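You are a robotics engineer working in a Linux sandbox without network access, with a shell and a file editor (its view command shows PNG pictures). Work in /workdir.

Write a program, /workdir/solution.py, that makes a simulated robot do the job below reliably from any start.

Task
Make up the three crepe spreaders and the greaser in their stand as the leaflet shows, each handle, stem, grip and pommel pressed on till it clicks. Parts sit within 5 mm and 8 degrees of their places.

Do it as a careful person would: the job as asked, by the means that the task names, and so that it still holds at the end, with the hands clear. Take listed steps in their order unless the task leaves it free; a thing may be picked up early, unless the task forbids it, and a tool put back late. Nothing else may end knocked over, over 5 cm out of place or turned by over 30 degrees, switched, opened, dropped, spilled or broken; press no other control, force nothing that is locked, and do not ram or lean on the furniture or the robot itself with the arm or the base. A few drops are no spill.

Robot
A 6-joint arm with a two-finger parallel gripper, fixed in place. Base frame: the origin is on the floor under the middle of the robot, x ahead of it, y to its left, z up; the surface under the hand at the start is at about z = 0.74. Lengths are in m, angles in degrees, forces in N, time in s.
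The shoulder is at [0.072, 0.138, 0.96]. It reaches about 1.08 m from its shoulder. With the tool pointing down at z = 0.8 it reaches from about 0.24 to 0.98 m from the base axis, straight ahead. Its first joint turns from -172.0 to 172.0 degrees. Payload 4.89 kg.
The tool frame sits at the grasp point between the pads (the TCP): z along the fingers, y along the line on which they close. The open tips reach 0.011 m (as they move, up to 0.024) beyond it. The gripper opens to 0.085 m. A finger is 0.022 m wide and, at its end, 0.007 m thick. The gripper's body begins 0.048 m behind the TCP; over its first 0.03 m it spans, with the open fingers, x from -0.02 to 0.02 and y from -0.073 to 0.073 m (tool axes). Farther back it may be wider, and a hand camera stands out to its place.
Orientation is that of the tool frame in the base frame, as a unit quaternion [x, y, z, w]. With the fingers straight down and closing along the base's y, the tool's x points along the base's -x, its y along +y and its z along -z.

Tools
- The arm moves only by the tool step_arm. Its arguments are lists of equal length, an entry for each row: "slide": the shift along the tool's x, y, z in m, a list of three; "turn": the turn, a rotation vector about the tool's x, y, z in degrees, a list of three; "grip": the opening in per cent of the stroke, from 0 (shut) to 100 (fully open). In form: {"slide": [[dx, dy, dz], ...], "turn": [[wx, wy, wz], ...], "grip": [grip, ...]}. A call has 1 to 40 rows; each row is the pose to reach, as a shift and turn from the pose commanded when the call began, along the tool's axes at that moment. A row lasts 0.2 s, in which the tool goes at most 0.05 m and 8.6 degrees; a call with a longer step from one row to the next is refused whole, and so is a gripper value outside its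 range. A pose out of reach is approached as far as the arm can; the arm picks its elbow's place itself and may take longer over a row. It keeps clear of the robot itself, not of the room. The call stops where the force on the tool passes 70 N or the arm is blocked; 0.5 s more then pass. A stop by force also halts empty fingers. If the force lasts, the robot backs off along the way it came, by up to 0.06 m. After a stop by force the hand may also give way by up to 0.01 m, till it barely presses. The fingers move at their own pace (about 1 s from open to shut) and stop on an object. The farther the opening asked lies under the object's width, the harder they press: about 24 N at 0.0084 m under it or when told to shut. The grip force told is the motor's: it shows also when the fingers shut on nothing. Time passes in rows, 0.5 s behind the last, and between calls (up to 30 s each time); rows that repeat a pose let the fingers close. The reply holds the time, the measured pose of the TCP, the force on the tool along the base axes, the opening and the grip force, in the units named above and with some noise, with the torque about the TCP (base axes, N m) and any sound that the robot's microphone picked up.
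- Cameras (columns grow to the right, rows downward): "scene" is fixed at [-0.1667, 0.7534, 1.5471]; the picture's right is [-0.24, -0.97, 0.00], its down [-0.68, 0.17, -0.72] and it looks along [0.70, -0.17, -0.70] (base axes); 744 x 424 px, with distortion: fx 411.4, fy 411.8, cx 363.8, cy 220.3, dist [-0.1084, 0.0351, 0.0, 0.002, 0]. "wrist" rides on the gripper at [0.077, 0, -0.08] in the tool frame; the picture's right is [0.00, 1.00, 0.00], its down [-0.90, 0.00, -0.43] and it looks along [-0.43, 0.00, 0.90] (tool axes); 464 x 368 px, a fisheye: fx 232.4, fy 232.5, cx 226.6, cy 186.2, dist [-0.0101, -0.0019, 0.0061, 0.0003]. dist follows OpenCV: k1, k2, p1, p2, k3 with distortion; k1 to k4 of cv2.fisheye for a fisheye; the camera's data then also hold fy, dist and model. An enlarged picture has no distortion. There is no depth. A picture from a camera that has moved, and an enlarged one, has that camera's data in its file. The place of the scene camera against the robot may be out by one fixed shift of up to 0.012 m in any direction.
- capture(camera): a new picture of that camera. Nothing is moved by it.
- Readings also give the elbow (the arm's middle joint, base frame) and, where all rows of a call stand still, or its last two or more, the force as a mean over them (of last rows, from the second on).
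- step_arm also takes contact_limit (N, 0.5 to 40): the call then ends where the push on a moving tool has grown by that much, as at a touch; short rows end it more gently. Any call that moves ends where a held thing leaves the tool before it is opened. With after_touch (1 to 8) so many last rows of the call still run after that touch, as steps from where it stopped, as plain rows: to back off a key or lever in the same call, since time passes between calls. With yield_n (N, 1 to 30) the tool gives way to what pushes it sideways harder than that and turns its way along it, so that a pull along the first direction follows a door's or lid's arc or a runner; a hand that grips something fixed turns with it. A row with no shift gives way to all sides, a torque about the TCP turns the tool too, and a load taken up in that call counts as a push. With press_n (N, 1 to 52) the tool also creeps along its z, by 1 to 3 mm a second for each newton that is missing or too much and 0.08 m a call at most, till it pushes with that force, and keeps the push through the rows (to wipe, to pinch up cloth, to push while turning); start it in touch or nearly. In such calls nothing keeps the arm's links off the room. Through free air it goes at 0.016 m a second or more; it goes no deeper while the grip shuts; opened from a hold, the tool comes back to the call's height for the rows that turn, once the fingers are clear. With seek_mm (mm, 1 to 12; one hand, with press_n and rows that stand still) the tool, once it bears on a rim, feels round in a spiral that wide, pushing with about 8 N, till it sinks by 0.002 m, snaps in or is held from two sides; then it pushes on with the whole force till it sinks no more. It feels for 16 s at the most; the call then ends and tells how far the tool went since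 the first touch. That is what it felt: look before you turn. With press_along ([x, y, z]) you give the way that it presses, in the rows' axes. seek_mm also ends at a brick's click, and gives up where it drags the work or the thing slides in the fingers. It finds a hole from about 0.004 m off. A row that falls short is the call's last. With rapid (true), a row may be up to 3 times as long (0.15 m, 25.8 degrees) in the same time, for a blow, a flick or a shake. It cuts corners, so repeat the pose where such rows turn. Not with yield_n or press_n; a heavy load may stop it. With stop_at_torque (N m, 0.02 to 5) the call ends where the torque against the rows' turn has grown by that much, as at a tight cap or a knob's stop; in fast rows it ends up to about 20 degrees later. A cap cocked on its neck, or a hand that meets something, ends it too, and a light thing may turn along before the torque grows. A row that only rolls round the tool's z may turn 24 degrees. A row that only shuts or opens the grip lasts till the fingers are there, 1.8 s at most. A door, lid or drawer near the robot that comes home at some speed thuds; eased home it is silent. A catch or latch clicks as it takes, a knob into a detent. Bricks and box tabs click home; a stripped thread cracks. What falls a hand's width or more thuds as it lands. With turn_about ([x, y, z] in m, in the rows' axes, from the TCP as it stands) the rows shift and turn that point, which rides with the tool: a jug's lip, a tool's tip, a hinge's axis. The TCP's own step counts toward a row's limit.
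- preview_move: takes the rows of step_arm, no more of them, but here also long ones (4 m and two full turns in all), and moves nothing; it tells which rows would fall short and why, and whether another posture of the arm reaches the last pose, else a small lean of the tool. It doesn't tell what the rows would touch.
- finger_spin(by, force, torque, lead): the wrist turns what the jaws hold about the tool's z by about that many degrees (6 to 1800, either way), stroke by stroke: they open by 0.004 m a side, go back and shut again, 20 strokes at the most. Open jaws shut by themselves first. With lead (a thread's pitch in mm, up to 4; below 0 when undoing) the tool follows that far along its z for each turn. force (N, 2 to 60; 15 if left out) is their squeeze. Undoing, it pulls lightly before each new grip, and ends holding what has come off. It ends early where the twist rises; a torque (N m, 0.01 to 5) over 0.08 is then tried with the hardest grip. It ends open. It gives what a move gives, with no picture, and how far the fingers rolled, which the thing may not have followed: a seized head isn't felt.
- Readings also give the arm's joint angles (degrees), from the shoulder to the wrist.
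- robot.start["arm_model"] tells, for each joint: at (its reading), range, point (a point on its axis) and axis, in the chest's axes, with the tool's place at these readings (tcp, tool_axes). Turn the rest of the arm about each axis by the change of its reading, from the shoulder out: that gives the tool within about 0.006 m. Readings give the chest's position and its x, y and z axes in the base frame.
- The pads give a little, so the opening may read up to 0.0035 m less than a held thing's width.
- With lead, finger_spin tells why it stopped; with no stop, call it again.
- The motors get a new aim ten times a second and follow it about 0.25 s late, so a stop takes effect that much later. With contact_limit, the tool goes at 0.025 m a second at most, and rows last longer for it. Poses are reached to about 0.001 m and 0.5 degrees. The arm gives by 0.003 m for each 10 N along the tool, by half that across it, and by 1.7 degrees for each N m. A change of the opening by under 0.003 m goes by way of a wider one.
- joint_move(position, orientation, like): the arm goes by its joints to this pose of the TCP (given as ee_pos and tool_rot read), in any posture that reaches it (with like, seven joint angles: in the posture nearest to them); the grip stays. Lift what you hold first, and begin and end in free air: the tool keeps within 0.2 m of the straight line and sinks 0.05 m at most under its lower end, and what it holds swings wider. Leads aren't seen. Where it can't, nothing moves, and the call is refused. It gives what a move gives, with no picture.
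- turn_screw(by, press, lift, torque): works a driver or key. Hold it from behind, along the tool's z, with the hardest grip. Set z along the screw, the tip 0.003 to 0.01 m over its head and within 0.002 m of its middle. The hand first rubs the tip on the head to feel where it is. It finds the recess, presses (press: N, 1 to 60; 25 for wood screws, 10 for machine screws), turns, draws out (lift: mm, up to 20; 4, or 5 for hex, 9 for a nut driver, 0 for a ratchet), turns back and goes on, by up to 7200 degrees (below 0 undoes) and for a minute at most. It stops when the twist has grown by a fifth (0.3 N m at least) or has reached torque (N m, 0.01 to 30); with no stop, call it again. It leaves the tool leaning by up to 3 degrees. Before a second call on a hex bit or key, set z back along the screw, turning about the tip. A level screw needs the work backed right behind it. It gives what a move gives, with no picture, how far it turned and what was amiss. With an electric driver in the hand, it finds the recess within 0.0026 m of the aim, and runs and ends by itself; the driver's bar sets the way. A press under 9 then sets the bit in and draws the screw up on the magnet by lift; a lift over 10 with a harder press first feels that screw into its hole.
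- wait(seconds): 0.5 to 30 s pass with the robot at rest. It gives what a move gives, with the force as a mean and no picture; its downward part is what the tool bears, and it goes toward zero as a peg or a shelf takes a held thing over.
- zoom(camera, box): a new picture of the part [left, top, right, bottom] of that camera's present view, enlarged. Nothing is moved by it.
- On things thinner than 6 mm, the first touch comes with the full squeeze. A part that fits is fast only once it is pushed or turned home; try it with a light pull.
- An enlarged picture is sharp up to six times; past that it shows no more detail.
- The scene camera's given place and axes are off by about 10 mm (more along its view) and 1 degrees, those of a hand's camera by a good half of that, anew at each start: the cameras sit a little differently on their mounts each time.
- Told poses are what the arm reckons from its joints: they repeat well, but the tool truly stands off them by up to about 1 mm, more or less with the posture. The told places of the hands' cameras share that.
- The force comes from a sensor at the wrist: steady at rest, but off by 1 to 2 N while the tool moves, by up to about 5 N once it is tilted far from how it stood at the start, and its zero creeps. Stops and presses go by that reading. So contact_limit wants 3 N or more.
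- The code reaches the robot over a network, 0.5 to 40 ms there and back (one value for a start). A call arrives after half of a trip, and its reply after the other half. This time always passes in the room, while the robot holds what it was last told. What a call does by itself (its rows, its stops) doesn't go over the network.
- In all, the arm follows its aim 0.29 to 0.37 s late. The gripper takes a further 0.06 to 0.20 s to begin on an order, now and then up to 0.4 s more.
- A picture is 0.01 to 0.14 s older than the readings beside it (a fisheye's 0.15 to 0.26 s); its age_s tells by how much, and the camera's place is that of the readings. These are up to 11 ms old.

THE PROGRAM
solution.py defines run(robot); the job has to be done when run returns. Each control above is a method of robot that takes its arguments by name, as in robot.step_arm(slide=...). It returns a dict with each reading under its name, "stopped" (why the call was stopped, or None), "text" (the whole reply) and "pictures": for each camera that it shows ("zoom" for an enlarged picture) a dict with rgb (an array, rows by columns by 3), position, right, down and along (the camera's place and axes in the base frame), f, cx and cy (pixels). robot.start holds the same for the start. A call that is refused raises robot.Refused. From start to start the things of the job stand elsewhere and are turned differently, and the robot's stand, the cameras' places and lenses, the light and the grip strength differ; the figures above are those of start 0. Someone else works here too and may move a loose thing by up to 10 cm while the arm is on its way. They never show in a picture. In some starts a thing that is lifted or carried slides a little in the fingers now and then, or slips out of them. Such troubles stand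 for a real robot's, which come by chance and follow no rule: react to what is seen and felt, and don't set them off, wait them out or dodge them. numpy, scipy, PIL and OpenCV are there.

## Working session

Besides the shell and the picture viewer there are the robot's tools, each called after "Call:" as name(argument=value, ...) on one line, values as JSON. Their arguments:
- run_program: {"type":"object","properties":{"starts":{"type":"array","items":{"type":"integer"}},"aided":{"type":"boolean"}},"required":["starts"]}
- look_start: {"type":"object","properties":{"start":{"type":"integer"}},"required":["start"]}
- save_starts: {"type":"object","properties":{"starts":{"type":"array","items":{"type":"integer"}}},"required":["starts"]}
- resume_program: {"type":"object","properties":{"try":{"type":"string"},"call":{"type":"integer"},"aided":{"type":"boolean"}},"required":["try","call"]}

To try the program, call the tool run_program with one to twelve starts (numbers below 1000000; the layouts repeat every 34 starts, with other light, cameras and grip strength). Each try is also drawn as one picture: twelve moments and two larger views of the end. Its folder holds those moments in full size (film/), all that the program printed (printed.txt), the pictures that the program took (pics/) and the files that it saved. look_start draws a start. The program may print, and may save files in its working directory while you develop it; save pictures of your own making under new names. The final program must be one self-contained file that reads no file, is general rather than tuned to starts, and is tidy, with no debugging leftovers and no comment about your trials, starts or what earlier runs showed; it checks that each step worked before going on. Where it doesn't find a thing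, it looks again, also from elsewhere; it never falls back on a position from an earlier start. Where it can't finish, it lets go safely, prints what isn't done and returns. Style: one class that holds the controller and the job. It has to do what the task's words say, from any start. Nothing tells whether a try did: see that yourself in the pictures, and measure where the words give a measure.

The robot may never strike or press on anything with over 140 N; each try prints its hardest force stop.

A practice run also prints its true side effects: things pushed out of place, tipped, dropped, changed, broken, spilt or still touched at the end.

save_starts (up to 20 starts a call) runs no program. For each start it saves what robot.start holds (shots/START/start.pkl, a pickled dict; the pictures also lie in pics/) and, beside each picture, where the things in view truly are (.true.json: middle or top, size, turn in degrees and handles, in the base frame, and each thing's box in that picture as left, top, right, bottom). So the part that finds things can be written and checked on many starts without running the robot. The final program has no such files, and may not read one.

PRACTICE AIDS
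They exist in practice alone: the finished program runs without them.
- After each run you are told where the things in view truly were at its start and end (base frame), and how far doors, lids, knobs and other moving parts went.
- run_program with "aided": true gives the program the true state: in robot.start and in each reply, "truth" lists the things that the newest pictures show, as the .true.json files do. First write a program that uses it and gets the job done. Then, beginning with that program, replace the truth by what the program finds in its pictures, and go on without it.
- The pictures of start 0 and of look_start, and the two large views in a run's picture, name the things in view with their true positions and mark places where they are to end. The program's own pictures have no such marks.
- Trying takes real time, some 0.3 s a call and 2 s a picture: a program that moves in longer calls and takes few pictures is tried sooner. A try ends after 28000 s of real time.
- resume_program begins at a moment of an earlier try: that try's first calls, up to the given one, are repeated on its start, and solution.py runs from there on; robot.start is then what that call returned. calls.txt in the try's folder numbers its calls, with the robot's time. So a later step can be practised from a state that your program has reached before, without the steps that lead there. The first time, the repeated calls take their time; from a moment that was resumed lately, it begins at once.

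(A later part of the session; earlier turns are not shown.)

```bash
cd /workdir && ls && wc -l src/*.py && cat src/job1.py
```

```text
base.py
build.sh
clean.py
dev.py
ev.sh
knobs.py
lg.sh
mont.py
pics
runs
shots
solution.py
src
src_v13
src_v14
src_v16
start0
sub.py
tmp
  187 src/detect.py
   47 src/head.py
  162 src/job0.py
  389 src/job1.py
  105 src/plan.py
  421 src/see.py
  199 src/things.py
  269 src/vision.py
 1779 total

    # ------------------------------------------------------------ picking and placing

    def free_spots(self, part):
        """Some places on the table where there is room to set a part down, the nearest first."""
        middle = self.azimuth(self.stand.T[:3, 3])
        span, others = np.ptp(part.cloud) / 2 + 0.04, self.solids({part.name: None})
        spots = [self.spot(middle + side, radius) for side in range(-50, 51, 5) for radius in np.arange(0.45, 0.86, 0.05)]
        spots = [spot for spot in spots if self.open_table(spot, span) == 1 and gap_to(others, spot[None], span) > 0.01]
        chosen = []
        for spot in sorted(spots, key=lambda spot: np.linalg.norm(spot - part.T[:3, 3])):
            if all(np.linalg.norm(spot - other) > 0.09 for other in chosen):
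                chosen.append(spot)
        return chosen[:8]

    def rests_for(self, part):
        """Poses at which a part can be left for a while, each with what it then stands in."""
        yield from ((on, T) for on, T in self.seats_for(part) if on is self.rack)
        for R, spot in product(part.rests, self.free_spots(part)):
            for heading in (0,) if part.round and abs(R[2, 2]) > 0.99 else (180, 0, 90, -90, 135, -135, 45, -45):
                yield None, resting(part, turn(UP, self.azimuth(spot) + heading) @ R, spot)

    def choose_move(self, part):
        """How to take a part to its seat; or, where no one grasp serves, to a rest on the way there; or None."""
        seat = self.seat_of(part)
        for self.daring, onward in ((0.0, True), (0.002, True), (0.002, False), (0.006, False)):
            self.stances = {}
            plan = self.plan_move(part, part.T, seat)
            if plan:
                return plan, None
            for on, T in self.rests_for(part):
                plan = self.plan_move(part, part.T, T)
                if plan and (self.plan_move(part, T, seat) if onward else apart(part.T, T)[0] > 0.05):
                    return plan, (on, T)
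        return None, None

    def pick(self, part, plan):
        """Grips a part as planned and lifts it; tells whether it is held."""
        opening = plan.width + FINGER_GAP
        if not self.travel(raised(plan.pick, HOVER), opening):
            return False
        believed = part.T
        self.notice(self.look(carry(part.T, part.middle), 0.13))
        if part.T is None:
            return False
        if not (self.measure(part, reach=0.002, lean=5) if part.on else self.measure(part)):
            self.forget(part.on if part.on is self.rack else part)
            return False
        pose = part.T @ np.linalg.inv(believed) @ plan.pick
        way = np.stack([raised(pose, rise) for rise in np.linspace(0, HOVER, 5)])
        gap = self.room(way, hand_balls(opening, tip_reach(plan.width)), self.solids(), False).min()
        if apart(plan.pick, pose)[0] > 0.015 or gap < -self.daring - 0.002:
            return False
        self.settle(raised(pose, HOVER), 0.0015)
        self.slide(pose, 0.005, contact_limit=5)
        if apart(self.T, pose)[0] < 0.004:
            self.settle(pose, 0.0007)
            self.fingers(0.0)
            if LEAST_SPAN * plan.width < self.width < plan.width + 0.003:
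                self.held, self.hold, self.span, part.on = part, np.linalg.inv(self.T) @ part.T, plan.width, None
                self.slide(raised(self.T, HOVER), 0.01, rest=1)
                return True
            self.fingers(opening)
        self.slide(raised(pose, HOVER), 0.01)
        self.forget(part.on if part.on is self.rack else part)
        return False

    def gauge_hold(self):
        """Sees how the part sits in the fingers now; tells whether that could be seen."""
        part, T = self.held, self.T @ self.hold
        view = self.look(carry(T, part.cloud), 0.015)
        pads = self.T @ frame([0, 0, tip_reach(self.span) - PAD_DEPTH])
        model = squashed(part, self.hold, self.width)
        best = NS(share=0.0)
        for reach, swing, drop in ((0.002, 1, 0), (0.005, 4, 0), (0.005, 4, 0.008), (0.005, 4, -0.008),
                                   (0.012, 12, 0), (0.006, 6, 0.016), (0.006, 6, -0.016)):
            result = fit([(view, self.blends(part))], model, raised(T, -drop), [reach, 0.0005, reach, 0.5, swing, 0.5],
                         reach, about=pads)
            if result.count > 30 and 1 - result.share < 0.6 * (1 - best.share):
                best = result
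            if best.share > 0.9:
                break
        if best.share < 0.65:
            return False
        self.hold, part.T = np.linalg.inv(self.T) @ best.T, best.T
        return True

    def put_pose(self, goal):
        """The tool pose that brings the held part to a goal, or None."""
        part = self.held
        return self.stance(part, goal, np.linalg.inv(self.hold), self.span, self.solids() + solids_of(part, goal))[0]

    def aim(self, near, goal):
        """The tool pose close to near that brings the held part exactly to the goal."""
        spin = yaw_of(np.linalg.inv(goal) @ near @ self.hold)
        spin = spin if self.held.round else 180 * round(spin / 180)
        return goal @ frame(R=turn(UP, spin)) @ np.linalg.inv(self.hold)

    def viewpoints(self, put):
        """Poses over the seat from which both the held part and the place where it goes in show well, best first."""
        part = self.held
        mouth = carry(self.seat_of(part), mouth_of(part))
        lens = self.lens @ self.mount
        view = NS(T=lens, f=200, centre=np.array([220, 220]), dist=None, rgb=np.zeros((440, 440)))
        clear = 1 - paint(view, hand_clouds(self.span) + clouds_of(part, self.hold), 2)
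        ends = project(view, carry(self.hold, UP * [[0], [0.01], [0.03], [part.height + 0.005]]))
        ahead, aside = np.cross(put[:3, 1], UP), put[:3, 1]
        shifts = np.array([ahead * a + aside * b + UP * (part.depth + c) for a in (0, -0.02, 0.02, -0.04, 0.04)
                           for b in (0, -0.03, 0.03) for c in (0.02, 0.035, 0.05)])
        poses = np.stack([frame(shift) @ put for shift in shifts])
        cost = np.linalg.norm(shifts - shifts[0], axis=1) * 5
        for k, pose in enumerate(poses):
            view.T = pose @ lens
            cost[k] -= sample(clear, project(view, mouth)).mean()
            if part.kind == 'handle':
                cost[k] += sample(paint(view, self.blends(part), 9), ends).mean()
            if part.kind == 'grip':
                cost[k] += sample(paint(view, self.blends(part.base), 3), project(view, mouth)).mean()
        balls, solids = self.balls(), self.solids()
        halfway = np.stack([frame(shift * [0.5, 0.5, 1]) @ put for shift in shifts])
        gap = np.min([self.room(way, balls, solids) for way in (poses, halfway)]
                     + [self.room(raised(poses, rise), balls, solids, False) for rise in (0.03, 0.06)], 0)
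        order = np.argsort(cost + np.maximum(0.015 - gap, 0) * 50)
        return [*poses[order[gap[order] > 0.004][:3]], raised(put, HOVER)]

    def release(self, T, on):
        """Lets go of the held part, which stands at T in the thing on, and lifts the hand."""
        part = self.held
        self.fingers(self.span + FINGER_GAP)
        self.held, part.T, part.on = None, T, on
        self.slide(raised(self.T, HOVER), 0.01, rest=1)

    def insert(self, part):
        """Takes the held part to its seat and works it in; tells whether it is in."""
        unseen = 0
        for ahead, aside, spin in np.multiply(PROBES, (0.002, 0.0012, 0.7) if part.kind == 'bar' else (0.003, 0.002, 0)):
            put = self.put_pose(self.seat_of(part))
            if put is None or not any(self.travel(pose) for pose in self.viewpoints(put)):
                return False
            unseen += not self.gauge_hold()
            if unseen > 3:
                return False
            self.measure_base(part)
            goal = self.aim(put, self.seat_of(part))
            if apart(put, goal)[0] > 0.012:
                continue
            shift = np.cross(put[:3, 1], UP) * ahead + put[:3, 1] * aside
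            goal = nudged(goal, np.r_[shift, UP * np.radians(spin)], goal[:3, 3])
            self.slide(raised(goal, self.T[2, 3] - goal[2, 3]), 0.015)
            self.settle(raised(goal, part.depth + 0.009))
            if self.press(part, goal):
                return True
            self.slide(raised(goal, part.depth + 0.02), 0.005)
        return False

    def measure_base(self, part):
        """Sees where the thing is that a part goes into or onto; failing that, where the stand is."""
        base = part.base
        mouth = carry(self.seat_of(part), mouth_of(part))
        if base.kind == 'handle':
            view = self.look(carry(base.T, UP * [[base.height], [base.height - 0.05]]), 0.02)
            seen = self.measure(base, view, 0.001, lean=1)
        else:
            seen = base is not self.stand and self.measure(base.base if base.kind == 'stem' else base, reach=0.002)
        mouth[:, 2] = self.table_z + STAND_TOP
        return seen or any(self.measure(self.stand, self.look(mouth, margin), 0.003) for margin in (0.06, 0.2))

    def press(self, part, goal):
        """Lowers the held part into its seat and pushes ever harder till it clicks; tells whether it has gone in."""
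        clicks, shorts = self.clicks, []
        for force in (4, 9, 22) if part.clicks else (4, 4):
            stopped = not self.slide(raised(goal, -0.002 - force / 2500), 0.0015, contact_limit=force)
            shorts.append(self.T[2, 3] - goal[2, 3])
            part.home = self.clicks > clicks and shorts[-1] < 0.004
            if self.clicks > clicks or (not part.clicks and shorts[-1] < 0.003):
                return True
            # A part that has entered sinks as the push grows; one that bears on a rim does not.
            if force == 9 and not (stopped and shorts[0] - shorts[1] > 0.0025):
                return self.sticks(part)
        return part.clicks or shorts[-1] < part.depth / 2

    def sticks(self, part):
        """Lifts the held part a little to see whether its base comes along; if so, sets both down again."""
        root, start = part.base, self.T
        while root.base is not self.stand:
            root = root.base
        self.settle(raised(start, 0.009), 0.001)
        view = self.look(carry(root.T, root.cloud), 0.02)
        still, lifted = (self.examine(view, root, raised(root.T, rise), 0.001, rise=0.001) for rise in (0, 0.007))
        if lifted.share < still.share + 0.15:
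            return False
        self.slide(raised(start, -0.004), 0.0015, contact_limit=9)
        return True

    def push(self, part, force):
        """Presses on the top of a part in its seat with the shut fingers; tells whether it is down."""
        seat, clicks = self.seat_of(part), self.clicks
        high = max(part.T[2, 3] - seat[2, 3], 0.006) + 0.012
        solids = self.solids({part.name: seat})
        for tilt in sorted(TILTS[abs(TILTS) < 65], key=abs):
            tips = frame(UP * part.height, tool_axes(0, tilt)) @ frame([-np.sign(tilt) * PAD_HALF, 0, -tip_reach(0)])
            pose, _ = self.stance(part, seat, raised(tips, 0.006), 0.0, solids)
            if pose is not None and self.travel(raised(pose, HOVER), 0.0):
                break
        else:
            return False
        pose = raised(pose, -0.006)
        self.settle(raised(pose, high), 0.0006)
        self.slide(raised(pose, -0.005), 0.0015, contact_limit=4)
        proud = self.T[2, 3] - pose[2, 3]
        self.slide(raised(pose, -0.004 - force / 2500), 0.0015, contact_limit=force)
        self.slide(raised(pose, HOVER), 0.01, rest=1)
        return self.clicks > clicks or abs(proud) < 0.002

    def sits(self, part):
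        """Sees whether a part that does not click is down in its seat."""
        seat = self.seat_of(part)
        if not self.measure(part, reach=0.002, rise=0.003, lean=3):
            return False
        if np.linalg.norm(seat[:3, 3] - part.T[:3, 3]) > 0.004 or lean_of(part.T) > 3:
            return False
        part.T = frame([*part.T[:2, 3], seat[2, 3]], turn(UP, yaw_of(part.T)))
        return True

    def confirm(self, part):
        """Checks that a part in its seat is home, and pushes it home if it is not."""
        if part.clicks:
            part.home = part.home or self.push(part, 36)
            part.T = self.seat_of(part)
        else:
            part.home = self.sits(part) or (self.push(part, 6) and self.sits(part))
        if not part.home:
            self.forget(part, 2)
        return part.home

    def set_down(self, on, goal):
        """Sets the held part down on the table or in the rack; tells whether it did."""
        part, put = self.held, self.put_pose(goal)
        if put is None or not self.travel(raised(put, HOVER)):
            return False
        self.gauge_hold()
        if on is not None:
            goal = np.linalg.inv(on.T) @ goal
            self.measure(on, reach=0.002)
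            goal = on.T @ goal
        put = self.aim(put, goal)
        self.settle(raised(put, 0.01 if on is None else 0.035), 0.0007)
        self.slide(raised(put, -0.004), 0.0015, contact_limit=4)
        if self.T[2, 3] > put[2, 3] + 0.008:
            self.slide(raised(put, HOVER), 0.01)
            return False
        self.release(put @ self.hold, on)
        # It may tip or roll as it is let go.
        self.forget(part, 2)
        return True

    def put_aside(self):
        """Frees the hand of a part that it cannot seat as it holds it."""
        for on, T in self.rests_for(self.held):
            if self.set_down(on, T):
                return
        raise RuntimeError('there is no place to set a part down')

    def ways_out(self, part):
        """Shifts that a part is free to make along what it lies on: first those that bring it into the open."""
        load, bottom = balls_of(part), carry(part.T, part.cloud)[:, 2].min()
        centres, radii = carry(part.T, load[:, :3]), load[:, 3]
        walls = [(T, half, radius) for T, half, radius in self.solids({part.name: None})
                 if T[2, 3] + abs(T[2, :3]) @ half > bottom + 0.005]
        least = min(gap_to(walls, centres, radii), 0) - 0.003
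        axis, ways = part.T[:3, 2 if part.round else 0], []
        for far, angle in product(np.arange(0.04, 0.27, 0.03), range(0, 360, 15)):
            shift = turn(UP, np.degrees(np.arctan2(axis[1], axis[0])) + angle)[:, 0] * far
            path = centres + np.linspace(0, 1, 16)[:, None, None] * shift
            if gap_to(walls, path, radii).min() > least and self.open_table(path[-1].mean(0), 0.2) > 0.4:
                clear = min(np.median(gap_to(walls, path[-1, :, None], radii[:, None])), 0.025)
                ways.append((far - 12 * clear + 0.05 * (angle % 180 > 0), shift))
        return [shift for _, shift in sorted(ways, key=lambda way: way[0])]

    def shove(self, part):
        """Pushes a part that is hemmed in into the open with the shut fingers; tells whether there was a way to."""
        cloud, middle = carry(part.T, part.cloud), carry(part.T, part.middle)
        balls, solids, others = hand_balls(0, tip_reach(0)), self.solids(), self.solids({part.name: None})
        for shift in self.ways_out(part):
            way = shift / np.linalg.norm(shift)
            behind = middle + way * (((cloud - middle) @ way).min() - 0.02)
            behind[2] = max(middle[2] - 0.008, cloud[:, 2].min() + 0.004)
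            heading = np.degrees(np.arctan2(way[1], way[0]))
            for tilt, side, off in product((0, 20, -20, 45), (90, -90, 0, 180), (0, 0.008, -0.008)):
                start = frame(behind + np.cross(UP, way) * off, tool_axes(heading + side, tilt))
                start = raised(start @ frame([0, 0, -tip_reach(0)]), 0.013 * abs(start[2, 0]))
                end = frame(shift + way * 0.012) @ start
                down = np.stack(between(raised(start, HOVER), start, np.linspace(0, 1, 5)))
                along = np.stack(between(start, end, np.linspace(0, 1, 12)) + [raised(end, HOVER)])
                if (min(self.room(down, balls, solids).min(), self.room(along, balls, others).min()) > 0
                        and self.travel(down[0], 0.0)):
                    if self.slide(start, 0.005, contact_limit=4):
                        self.slide(end, 0.003, contact_limit=6)
                    self.slide(raised(frame(-way * 0.004) @ self.T, HOVER), 0.01)
                    self.forget(part, 2)
                    return True
        return False

    def fetch(self, part):
        """Picks a part up and takes it to its seat, or to a rest from which it can be seated."""
        plan, rest = self.choose_move(part)
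        if part.on is None and (self.daring > 0.002 or part.misses > 1) and self.shove(part):
            part.misses = 0
        elif plan is None:
            self.forget(part)
        elif not self.pick(part, plan):
            part.misses += 1
        else:
            part.misses = 0
            self.gauge_hold()
            if rest is not None:
                self.set_down(*rest)
            elif self.insert(part):
                self.release(self.seat_of(part), part.base)
            if self.held is not None:
                self.put_aside()

    def install(self, part):
        """Brings a part home, whatever happens to it on the way."""
        for _ in range(14):
            try:
                self.search(part)
                if part.on is part.base and self.confirm(part):
                    return
                self.search(part)
                self.fetch(part)
            except InterruptedError as slip:
                print(slip)
        raise RuntimeError(f'the {part.name} would not go into its place')

    # ------------------------------------------------------------ the job

    def explore(self):
        self.find_stand()
        self.find_leaflet()
        self.unexplored[0][1][2] = 0.2
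        self.calibrate()
        self.survey(self.things)
        self.unexplored = []

    def review(self):
        """Looks over the work from several sides, and forgets the parts that are plainly not in their places."""
        centre = carry(self.stand.T, UP * 0.08)
        fills = {part.name: [] for part in self.parts}
        for turned in (70, -70, 0):
            if self.face(centre, 0.45, self.azimuth(centre) + turned + np.array([0, 20, -20]), (48, 36)):
                view = self.look([carry(part.T, part.middle) for part in self.parts], 0.04)
                self.measure(self.stand, view)
                for part in self.parts:
                    look = self.examine(view, part, part.T, 0.002)
                    fills[part.name] += [1.0 if look.good else look.fill] * (look.shown > 0.4)
        for part in self.parts[::-1]:
            if max(fills[part.name], default=1) < 0.15:
                self.forget(part)

    def withdraw(self):
        """Lowers and lets go of anything that is still held, and takes the hand well away from the work."""
        if self.held is not None:
            self.held = None
            self.slide(raised(self.T, self.table_z - self.T[2, 3]), 0.005, contact_limit=4)
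            self.fingers(self.span + FINGER_GAP)
            self.slide(raised(self.T, HOVER), 0.01)
        point = self.spot(self.azimuth(self.T[:3, 3]), 0.55)
        self.face(point, 0.55, [self.azimuth(point)], (15, 25))

    def run(self):
        try:
            self.explore()
            for _ in range(3):
                for part in self.parts:
                    if not part.home:
                        self.install(part)
                self.review()
                if all(part.home for part in self.parts):
                    break
        except (RuntimeError, self.robot.Refused) as trouble:
            print(f'Stopped: {trouble}.')
        self.withdraw()
        undone = [part.name for part in self.parts if not part.home]
        print('Not in place: ' + ', '.join(undone) + '.' if undone else 'The spreaders and the greaser are made up.')


def run(robot):
    Job(robot).run()
```

```bash
cd /workdir && cat src/job0.py src/plan.py
```

```text
# ---------------------------------------------------------------- the controller and the job

class Job:
    def __init__(self, robot):
        self.robot = robot
        self.arm = self.measure_arm()
        self.stand, self.rack, self.leaflet = new_fixtures()
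        self.parts = new_parts(self.stand)
        for part in self.parts:
            part.on = self.rack if rack_seats(part) else None
        self.things = [self.stand, self.rack, self.leaflet] + self.parts
        self.table_z = 0.74
        self.unexplored = [(frame([0, 0, self.table_z]), np.array([2, 2, 0.27]), 0.0)]
        self.daring = 0.0
        self.held = self.hold = self.span = None
        self.stances = {}
        self.opening = STROKE
        self.clicks = 0
        self.note(robot.start)
        self.fisheye = robot.start['pictures']['wrist']
        tool = frame(self.T[:3, 3], np.dot(robot.start['arm_model']['tool_axes'], robot.start['chest axes']).T)
        self.lens = np.linalg.inv(tool) @ place_of(self.fisheye)
        self.mount = np.eye(4)
        self.table = None
        self.overviews = []

    # ------------------------------------------------------------ moving

    def note(self, reply):
        self.T = frame(reply['ee_pos'], Rot.from_quat(reply['tool_rot']).as_matrix())
        self.width = reply['grip_width']
        self.clicks += str(reply.get('heard')).count('snap')
        return reply

    def follow(self, poses, **options):
        """Takes the tool through close poses; tells whether it got to the last one without a stop."""
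        while len(poses):
            steps = []
            for a, b in zip([self.T, *poses], poses):
                far, angle = apart(a, b)
                count = int(max(far / 0.046, angle / 7.8)) + 1
                steps += between(a, b, np.arange(1, count + 1) / count)
            rows = np.linalg.inv(self.T) @ steps[:40]
            turns = Rot.from_matrix(rows[:, :3, :3]).as_rotvec(degrees=True)
            count = int((np.maximum.accumulate(np.linalg.norm(turns, axis=1)) < 150).sum())
            reply = self.note(self.robot.step_arm(slide=rows[:count, :3, 3].tolist(), turn=turns[:count].tolist(),
                                                  grip=[100 * self.opening / STROKE] * count, **options))
            self.check_hold()
            if reply['stopped']:
                return False
            poses = steps[count:]
        return True

    def check_hold(self):
        """Breaks off what is being done if the part has slipped out of the fingers."""
        part = self.held
        if part is not None and self.width < LEAST_SPAN * self.span:
            part.T, self.held = self.T @ self.hold, None
            self.forget(part, 2)
            raise InterruptedError(f'The {part.name} slipped out of the fingers.')

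    def slide(self, goal, step, rest=0, **options):
        far, angle = apart(self.T, goal)
        count = int(max(far / step, angle / 4)) + 1
        return self.follow(between(self.T, goal, [*np.arange(1, count + 1) / count] + [1] * rest), **options)

    def settle(self, goal, within=0.0003):
        """Goes straight to a near pose, and corrects what the motors leave over."""
        for _ in range(4):
            far, angle = apart(self.T, goal)
            if (far < within and angle < 600 * within) or not self.slide(goal, 0.01, rest=1):
                break

    def fingers(self, opening):
        self.opening = opening
        self.follow([self.T])

    def course(self, goal, height, detour=None):
        """Rows from here up to a height, round the first joint or by a detour, and down to the goal."""
        ends = np.stack([self.T, goal])
        x, y, z = (ends[:, :3, 3] - self.arm.pivot * [1, 1, 0]).T
        azimuth = np.degrees(np.arctan2(y, x))
        first, last = np.c_[azimuth, np.hypot(x, y), z, np.einsum('nij,nj->ni', turn(UP, -azimuth), ends[:, :3, 2]),
                            self.roll_of(ends, self.posture(ends[:, :3, 3], ends[:, :3, 2]))]
        knots = [first, first.copy(), last.copy(), last]
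        knots[1][2], knots[2][2] = max(height, z[0]), max(height, z[1])
        if detour is not None:
            knots.insert(2, first + (last - first) * detour.share)
            knots[2][:3] = self.azimuth(detour.point), detour.radius, knots[1][2]
        rows, pace = [], 0.04 if self.held is None else 0.025
        for a, b in zip(knots, knots[1:]):
            d = abs(b - a)
            far = np.linalg.norm([np.radians(d[0]) * max(a[1], b[1]), d[1], d[2]])
            angle = np.degrees(np.linalg.norm(d[3:6])) * 1.5 + abs(b[0] - a[0] - b[6] + a[6]) + d[0] / 3
            count = int(np.ceil(1.5 * max(far / pace, angle / 7) - 0.01))
            t = np.arange(1, count + 1)[:, None] / max(count, 1)
            rows.append(a + (b - a) * t * t * (3 - 2 * t))
        rows = np.concatenate(rows + [[last, last]])
        R = turn(UP, rows[:, 0])
        p = self.arm.pivot * [1, 1, 0] + R[:, :, 0] * rows[:, 1:2] + UP * rows[:, 2:3]
        axis = np.einsum('nij,nj->ni', R, rows[:, 3:6] / np.linalg.norm(rows[:, 3:6], axis=1)[:, None])
        for _ in range(4):
            joints = self.posture(p, axis)
            p = p - joints.out * np.maximum(joints.excess - 0.0004, 0)[:, None]
        roll = np.radians(rows[:, 6:])
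        across = np.cross(joints.fore_axis, axis) * np.sin(roll) - joints.fore_axis * np.cos(roll)
        return np.stack([frame(at, np.c_[x, np.cross(z, x), z]) for at, x, z in zip(p, across, axis)])

    def balls(self, opening=None):
        """Balls round the hand and what it holds."""
        if self.held is None:
            opening = max(self.width, opening or 0)
            return hand_balls(min(opening, STROKE), tip_reach(min(self.width, self.opening)))
        load = balls_of(self.held)
        return np.r_[hand_balls(self.span, tip_reach(self.span)), np.c_[carry(self.hold, load[:, :3]), load[:, 3]]]

    def detours(self, goal):
        """Points over the open table by which a held part can go round things and stay low, the nearest first."""
        start, way = self.T[:3, 3], (goal[:3, 3] - self.T[:3, 3]) * [1, 1, 0]
        if self.held is None or np.linalg.norm(way) < 0.12:
            return []
        aside, detours = np.cross(UP, way) / np.linalg.norm(way), []
        for off, share in product((0, 0.06, -0.06, 0.12, -0.12, 0.18, -0.18), (0.5, 0.75, 0.25, 1.0, 0.0)):
            point = start + way * share + aside * off
            radius = np.linalg.norm((point - self.arm.pivot)[:2])
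            if radius > 0.4 and self.open_table(point, 0.08) > 0.5:
                detours.append(NS(point=point, share=share, radius=radius))
        return detours

    def route(self, goal, opening=None):
        """The lowest course to the goal that keeps clear of everything, or None."""
        balls, solids = self.balls(opening), self.solids()
        ends = self.room(np.stack([self.T, goal]), balls, solids, False)
        blind = any(thing.T is None for thing in self.things)
        best, lowest = (-np.inf, None), goal[2, 3] if blind else min(self.T[2, 3], goal[2, 3])
        for height, detour in product(lowest + np.arange(0, 0.45, 0.025), [None] + self.detours(goal)):
            rows = self.course(goal, height, detour)
            poses = np.concatenate([between(a, b, [0.5, 1]) for a, b in zip([self.T, *rows], rows)])
            needed = 0.018
            for end, gap in zip((self.T, goal), ends):
                needed = np.minimum(needed, gap - 0.002 + 0.1 * np.linalg.norm(poses[:, :3, 3] - end[:3, 3], axis=1))
            gaps = self.room(poses, balls, solids, False)
            spare = (gaps - needed).min()
            if spare > best[0] + 0.0005 and gaps.min() > min(*ends, 0.005) - 0.002:
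                best = (spare, rows)
            if spare >= 0:
                break
        return best[1]

    def travel(self, goal, opening=None):
        """Goes to a pose in free air; tells whether it arrived."""
        for _ in range(3):
            rows = self.route(goal, opening)
            if rows is None:
                return False
            self.opening = self.opening if opening is None else opening
            self.follow(rows)
            far, angle = apart(self.T, goal)
            if far < 0.006 and angle < 2:
                return True
        return False

    # ------------------------------------------------------------ the arm's reach and room

    def measure_arm(self):
        start = self.robot.start
        model = start['arm_model']
        points, side = np.array(model['point']), np.array(model['axis'][1])
        across = (points - points[0]) @ side
        flat = points - np.outer(across, side)
        return NS(pivot=points[0] + start['chest position'], upper=np.linalg.norm(flat[3] - flat[1]),
                  fore=np.linalg.norm(flat[4] - flat[3]), upper_side=across[1], fore_side=across[3],
                  wrist_side=across[5], wrist=0.1, tool=np.linalg.norm(points[6] - model['tcp']) + 0.1,
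                  roll=model['range'][6][1] - 6)

    def posture(self, p, z):
        """The arm's joints for tool places p and tool axes z; excess is how far they lie out of reach."""
        arm = self.arm
        wrist = p - arm.tool * z
        rel = wrist - arm.pivot
        pan = np.arctan2(rel[:, 1], rel[:, 0]) - np.arcsin(np.minimum(1, arm.wrist_side / np.hypot(*rel[:, :2].T)))
        out = np.stack([np.cos(pan), np.sin(pan), 0 * pan], 1)
        side = np.cross(UP, out)
        fore_axis = np.cross(z, side)
        swing = np.linalg.norm(fore_axis, axis=1)
        fore_axis /= swing[:, None] + 1e-9
        knuckle = wrist - arm.wrist * fore_axis
        r, h = ((knuckle - arm.pivot) * out).sum(1), knuckle[:, 2] - arm.pivot[2]
        longest = (arm.upper + arm.fore) * np.cos(np.radians(LEAST_BEND / 2))
        bend = np.arccos(np.clip((r * r + h * h - arm.upper ** 2 - arm.fore ** 2) / (2 * arm.upper * arm.fore), -1, 1))
        lift = np.arctan2(r, h) - np.arctan2(arm.fore * np.sin(bend), arm.upper + arm.fore * np.cos(bend))
        elbow = arm.pivot + arm.upper * (np.sin(lift)[:, None] * out + np.cos(lift)[:, None] * UP)
        return NS(out=out, side=side, fore_axis=fore_axis, wrist=wrist, knuckle=knuckle, elbow=elbow,
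                  excess=r - np.sqrt(np.maximum(longest ** 2 - h * h, 0)), cramped=(r < 0.2) | (swing < 0.35))

    def roll_of(self, poses, joints):
        x, z = poses[:, :3, 0], poses[:, :3, 2]
        return np.degrees(np.arctan2((np.cross(x, joints.fore_axis) * z).sum(1), -(joints.fore_axis * x).sum(1)))

    def room(self, poses, balls, solids, strict=True):
        """For each tool pose the gap that hand and arm leave to the table and the solids; -1 if out of reach."""
        arm = self.arm
        j = self.posture(poses[:, :3, 3], poses[:, :3, 2])
        ok = (j.excess < 0.0005) & ~j.cramped & (abs(self.roll_of(poses, j)) < arm.roll) if strict else j.excess < 0.003
        hand = np.einsum('nij,kj->nki', poses[ok, :3, :3], balls[:, :3]) + poses[ok, None, :3, 3]
        wrist, knuckle, elbow, side, axis = (a[ok, None] for a in (j.wrist, j.knuckle, j.elbow, j.side, j.fore_axis))
        fore_end = knuckle + (arm.fore_side - arm.wrist_side) * side
        links = [(wrist, knuckle - 0.025 * axis, 5, 0.053), (knuckle, fore_end - 0.015 * side, 6, 0.053),
                 (fore_end, elbow + arm.fore_side * side, 12, 0.056), (elbow, elbow + 0.15 * side, 4, 0.075),
                 (elbow + arm.upper_side * side, arm.pivot + arm.upper_side * side, 10, 0.066)]
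        limbs = np.concatenate([a + (b - a) * np.linspace(0, 1, n)[:, None] for a, b, n, _ in links], 1)
        centres = np.concatenate([hand, limbs], 1)
        radii = np.concatenate([balls[:, 3]] + [np.full(n, r) for _, _, n, r in links])
        gap = np.full(len(poses), -1.0)
        gap[ok] = np.min([gap_to(solids, centres, radii), gap_to(self.unexplored, hand, balls[:, 3]),
                          (centres[..., 2] - radii).min(-1) - self.table_z], 0)
        return gap

    def solids(self, moved=None):
        """All that stands on the table, with the things in moved at other poses."""
        poses = [(thing, (moved or {}).get(thing.name, thing.T)) for thing in self.things if thing is not self.held]
        return [solid for thing, T in poses if T is not None for solid in solids_of(thing, T)]

    # ------------------------------------------------------------ choosing grasps

    def seat_of(self, part):
        """Where a part belongs; it stands square to the stand however its base is seen to lean."""
        seat = part.base.T @ part.seat
        return frame(seat[:3, 3], turn(UP, yaw_of(seat)))

    def stance(self, part, T, G, width, solids):
        """The best tool pose that holds a part at T with the grasp G, and what it costs (None: there is none)."""
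        poses = T @ SPINS[::1 if part.round else len(SPINS) // 2] @ G
        slant = abs(poses[:, 2, 1])
        poses = poses[(poses[:, 2, 2] < -0.35) & (slant < min(slant.min() + 0.1, 0.75))]
        balls = hand_balls(width + FINGER_GAP, tip_reach(width))
        gap = np.ones(len(poses))
        for rise in np.linspace(0, HOVER, 4):
            if len(poses):
                gap = np.minimum(gap, self.room(raised(poses, rise), balls, solids))
                poses, gap = poses[gap > -self.daring], gap[gap > -self.daring]
        if not len(poses):
            return None, np.inf
        wide = self.room(poses, balls[balls[:, 3] > 0.01], solids)
        joints = self.posture(poses[:, :3, 3], poses[:, :3, 2])
        cost = (np.maximum(0.015 - wide, 0) * 120 - np.minimum(gap, 0) * 1000 + abs(poses[:, 2, 1]) * 10
                + np.maximum(joints.excess + 0.012, 0) * 50 + abs(self.roll_of(poses, joints)) / 300
                + np.maximum(poses[:, 2, 2] + 0.7, 0) * 12)
        return poses[cost.argmin()], cost.min()

    def plan_move(self, part, start, goal):
        """The cheapest grasp that serves both at the start and at the goal, or None."""
        ends = [(T, self.solids({part.name: T}), self.stances.setdefault(T.tobytes(), {})) for T in (start, goal)]
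        best = None
        for k, grasp in enumerate(part.grasps):
            if best and grasp.cost >= best.cost:
                break
            cost, poses = grasp.cost, []
            for T, solids, known in ends:
                if cost < np.inf:
                    if k not in known:
                        known[k] = self.stance(part, T, grasp.G, grasp.width, solids)
                    poses.append(known[k][0])
                    cost += known[k][1]
            if cost < (best.cost if best else np.inf):
                best = NS(pick=poses[0], put=poses[1], width=grasp.width, cost=cost)
        return best
```

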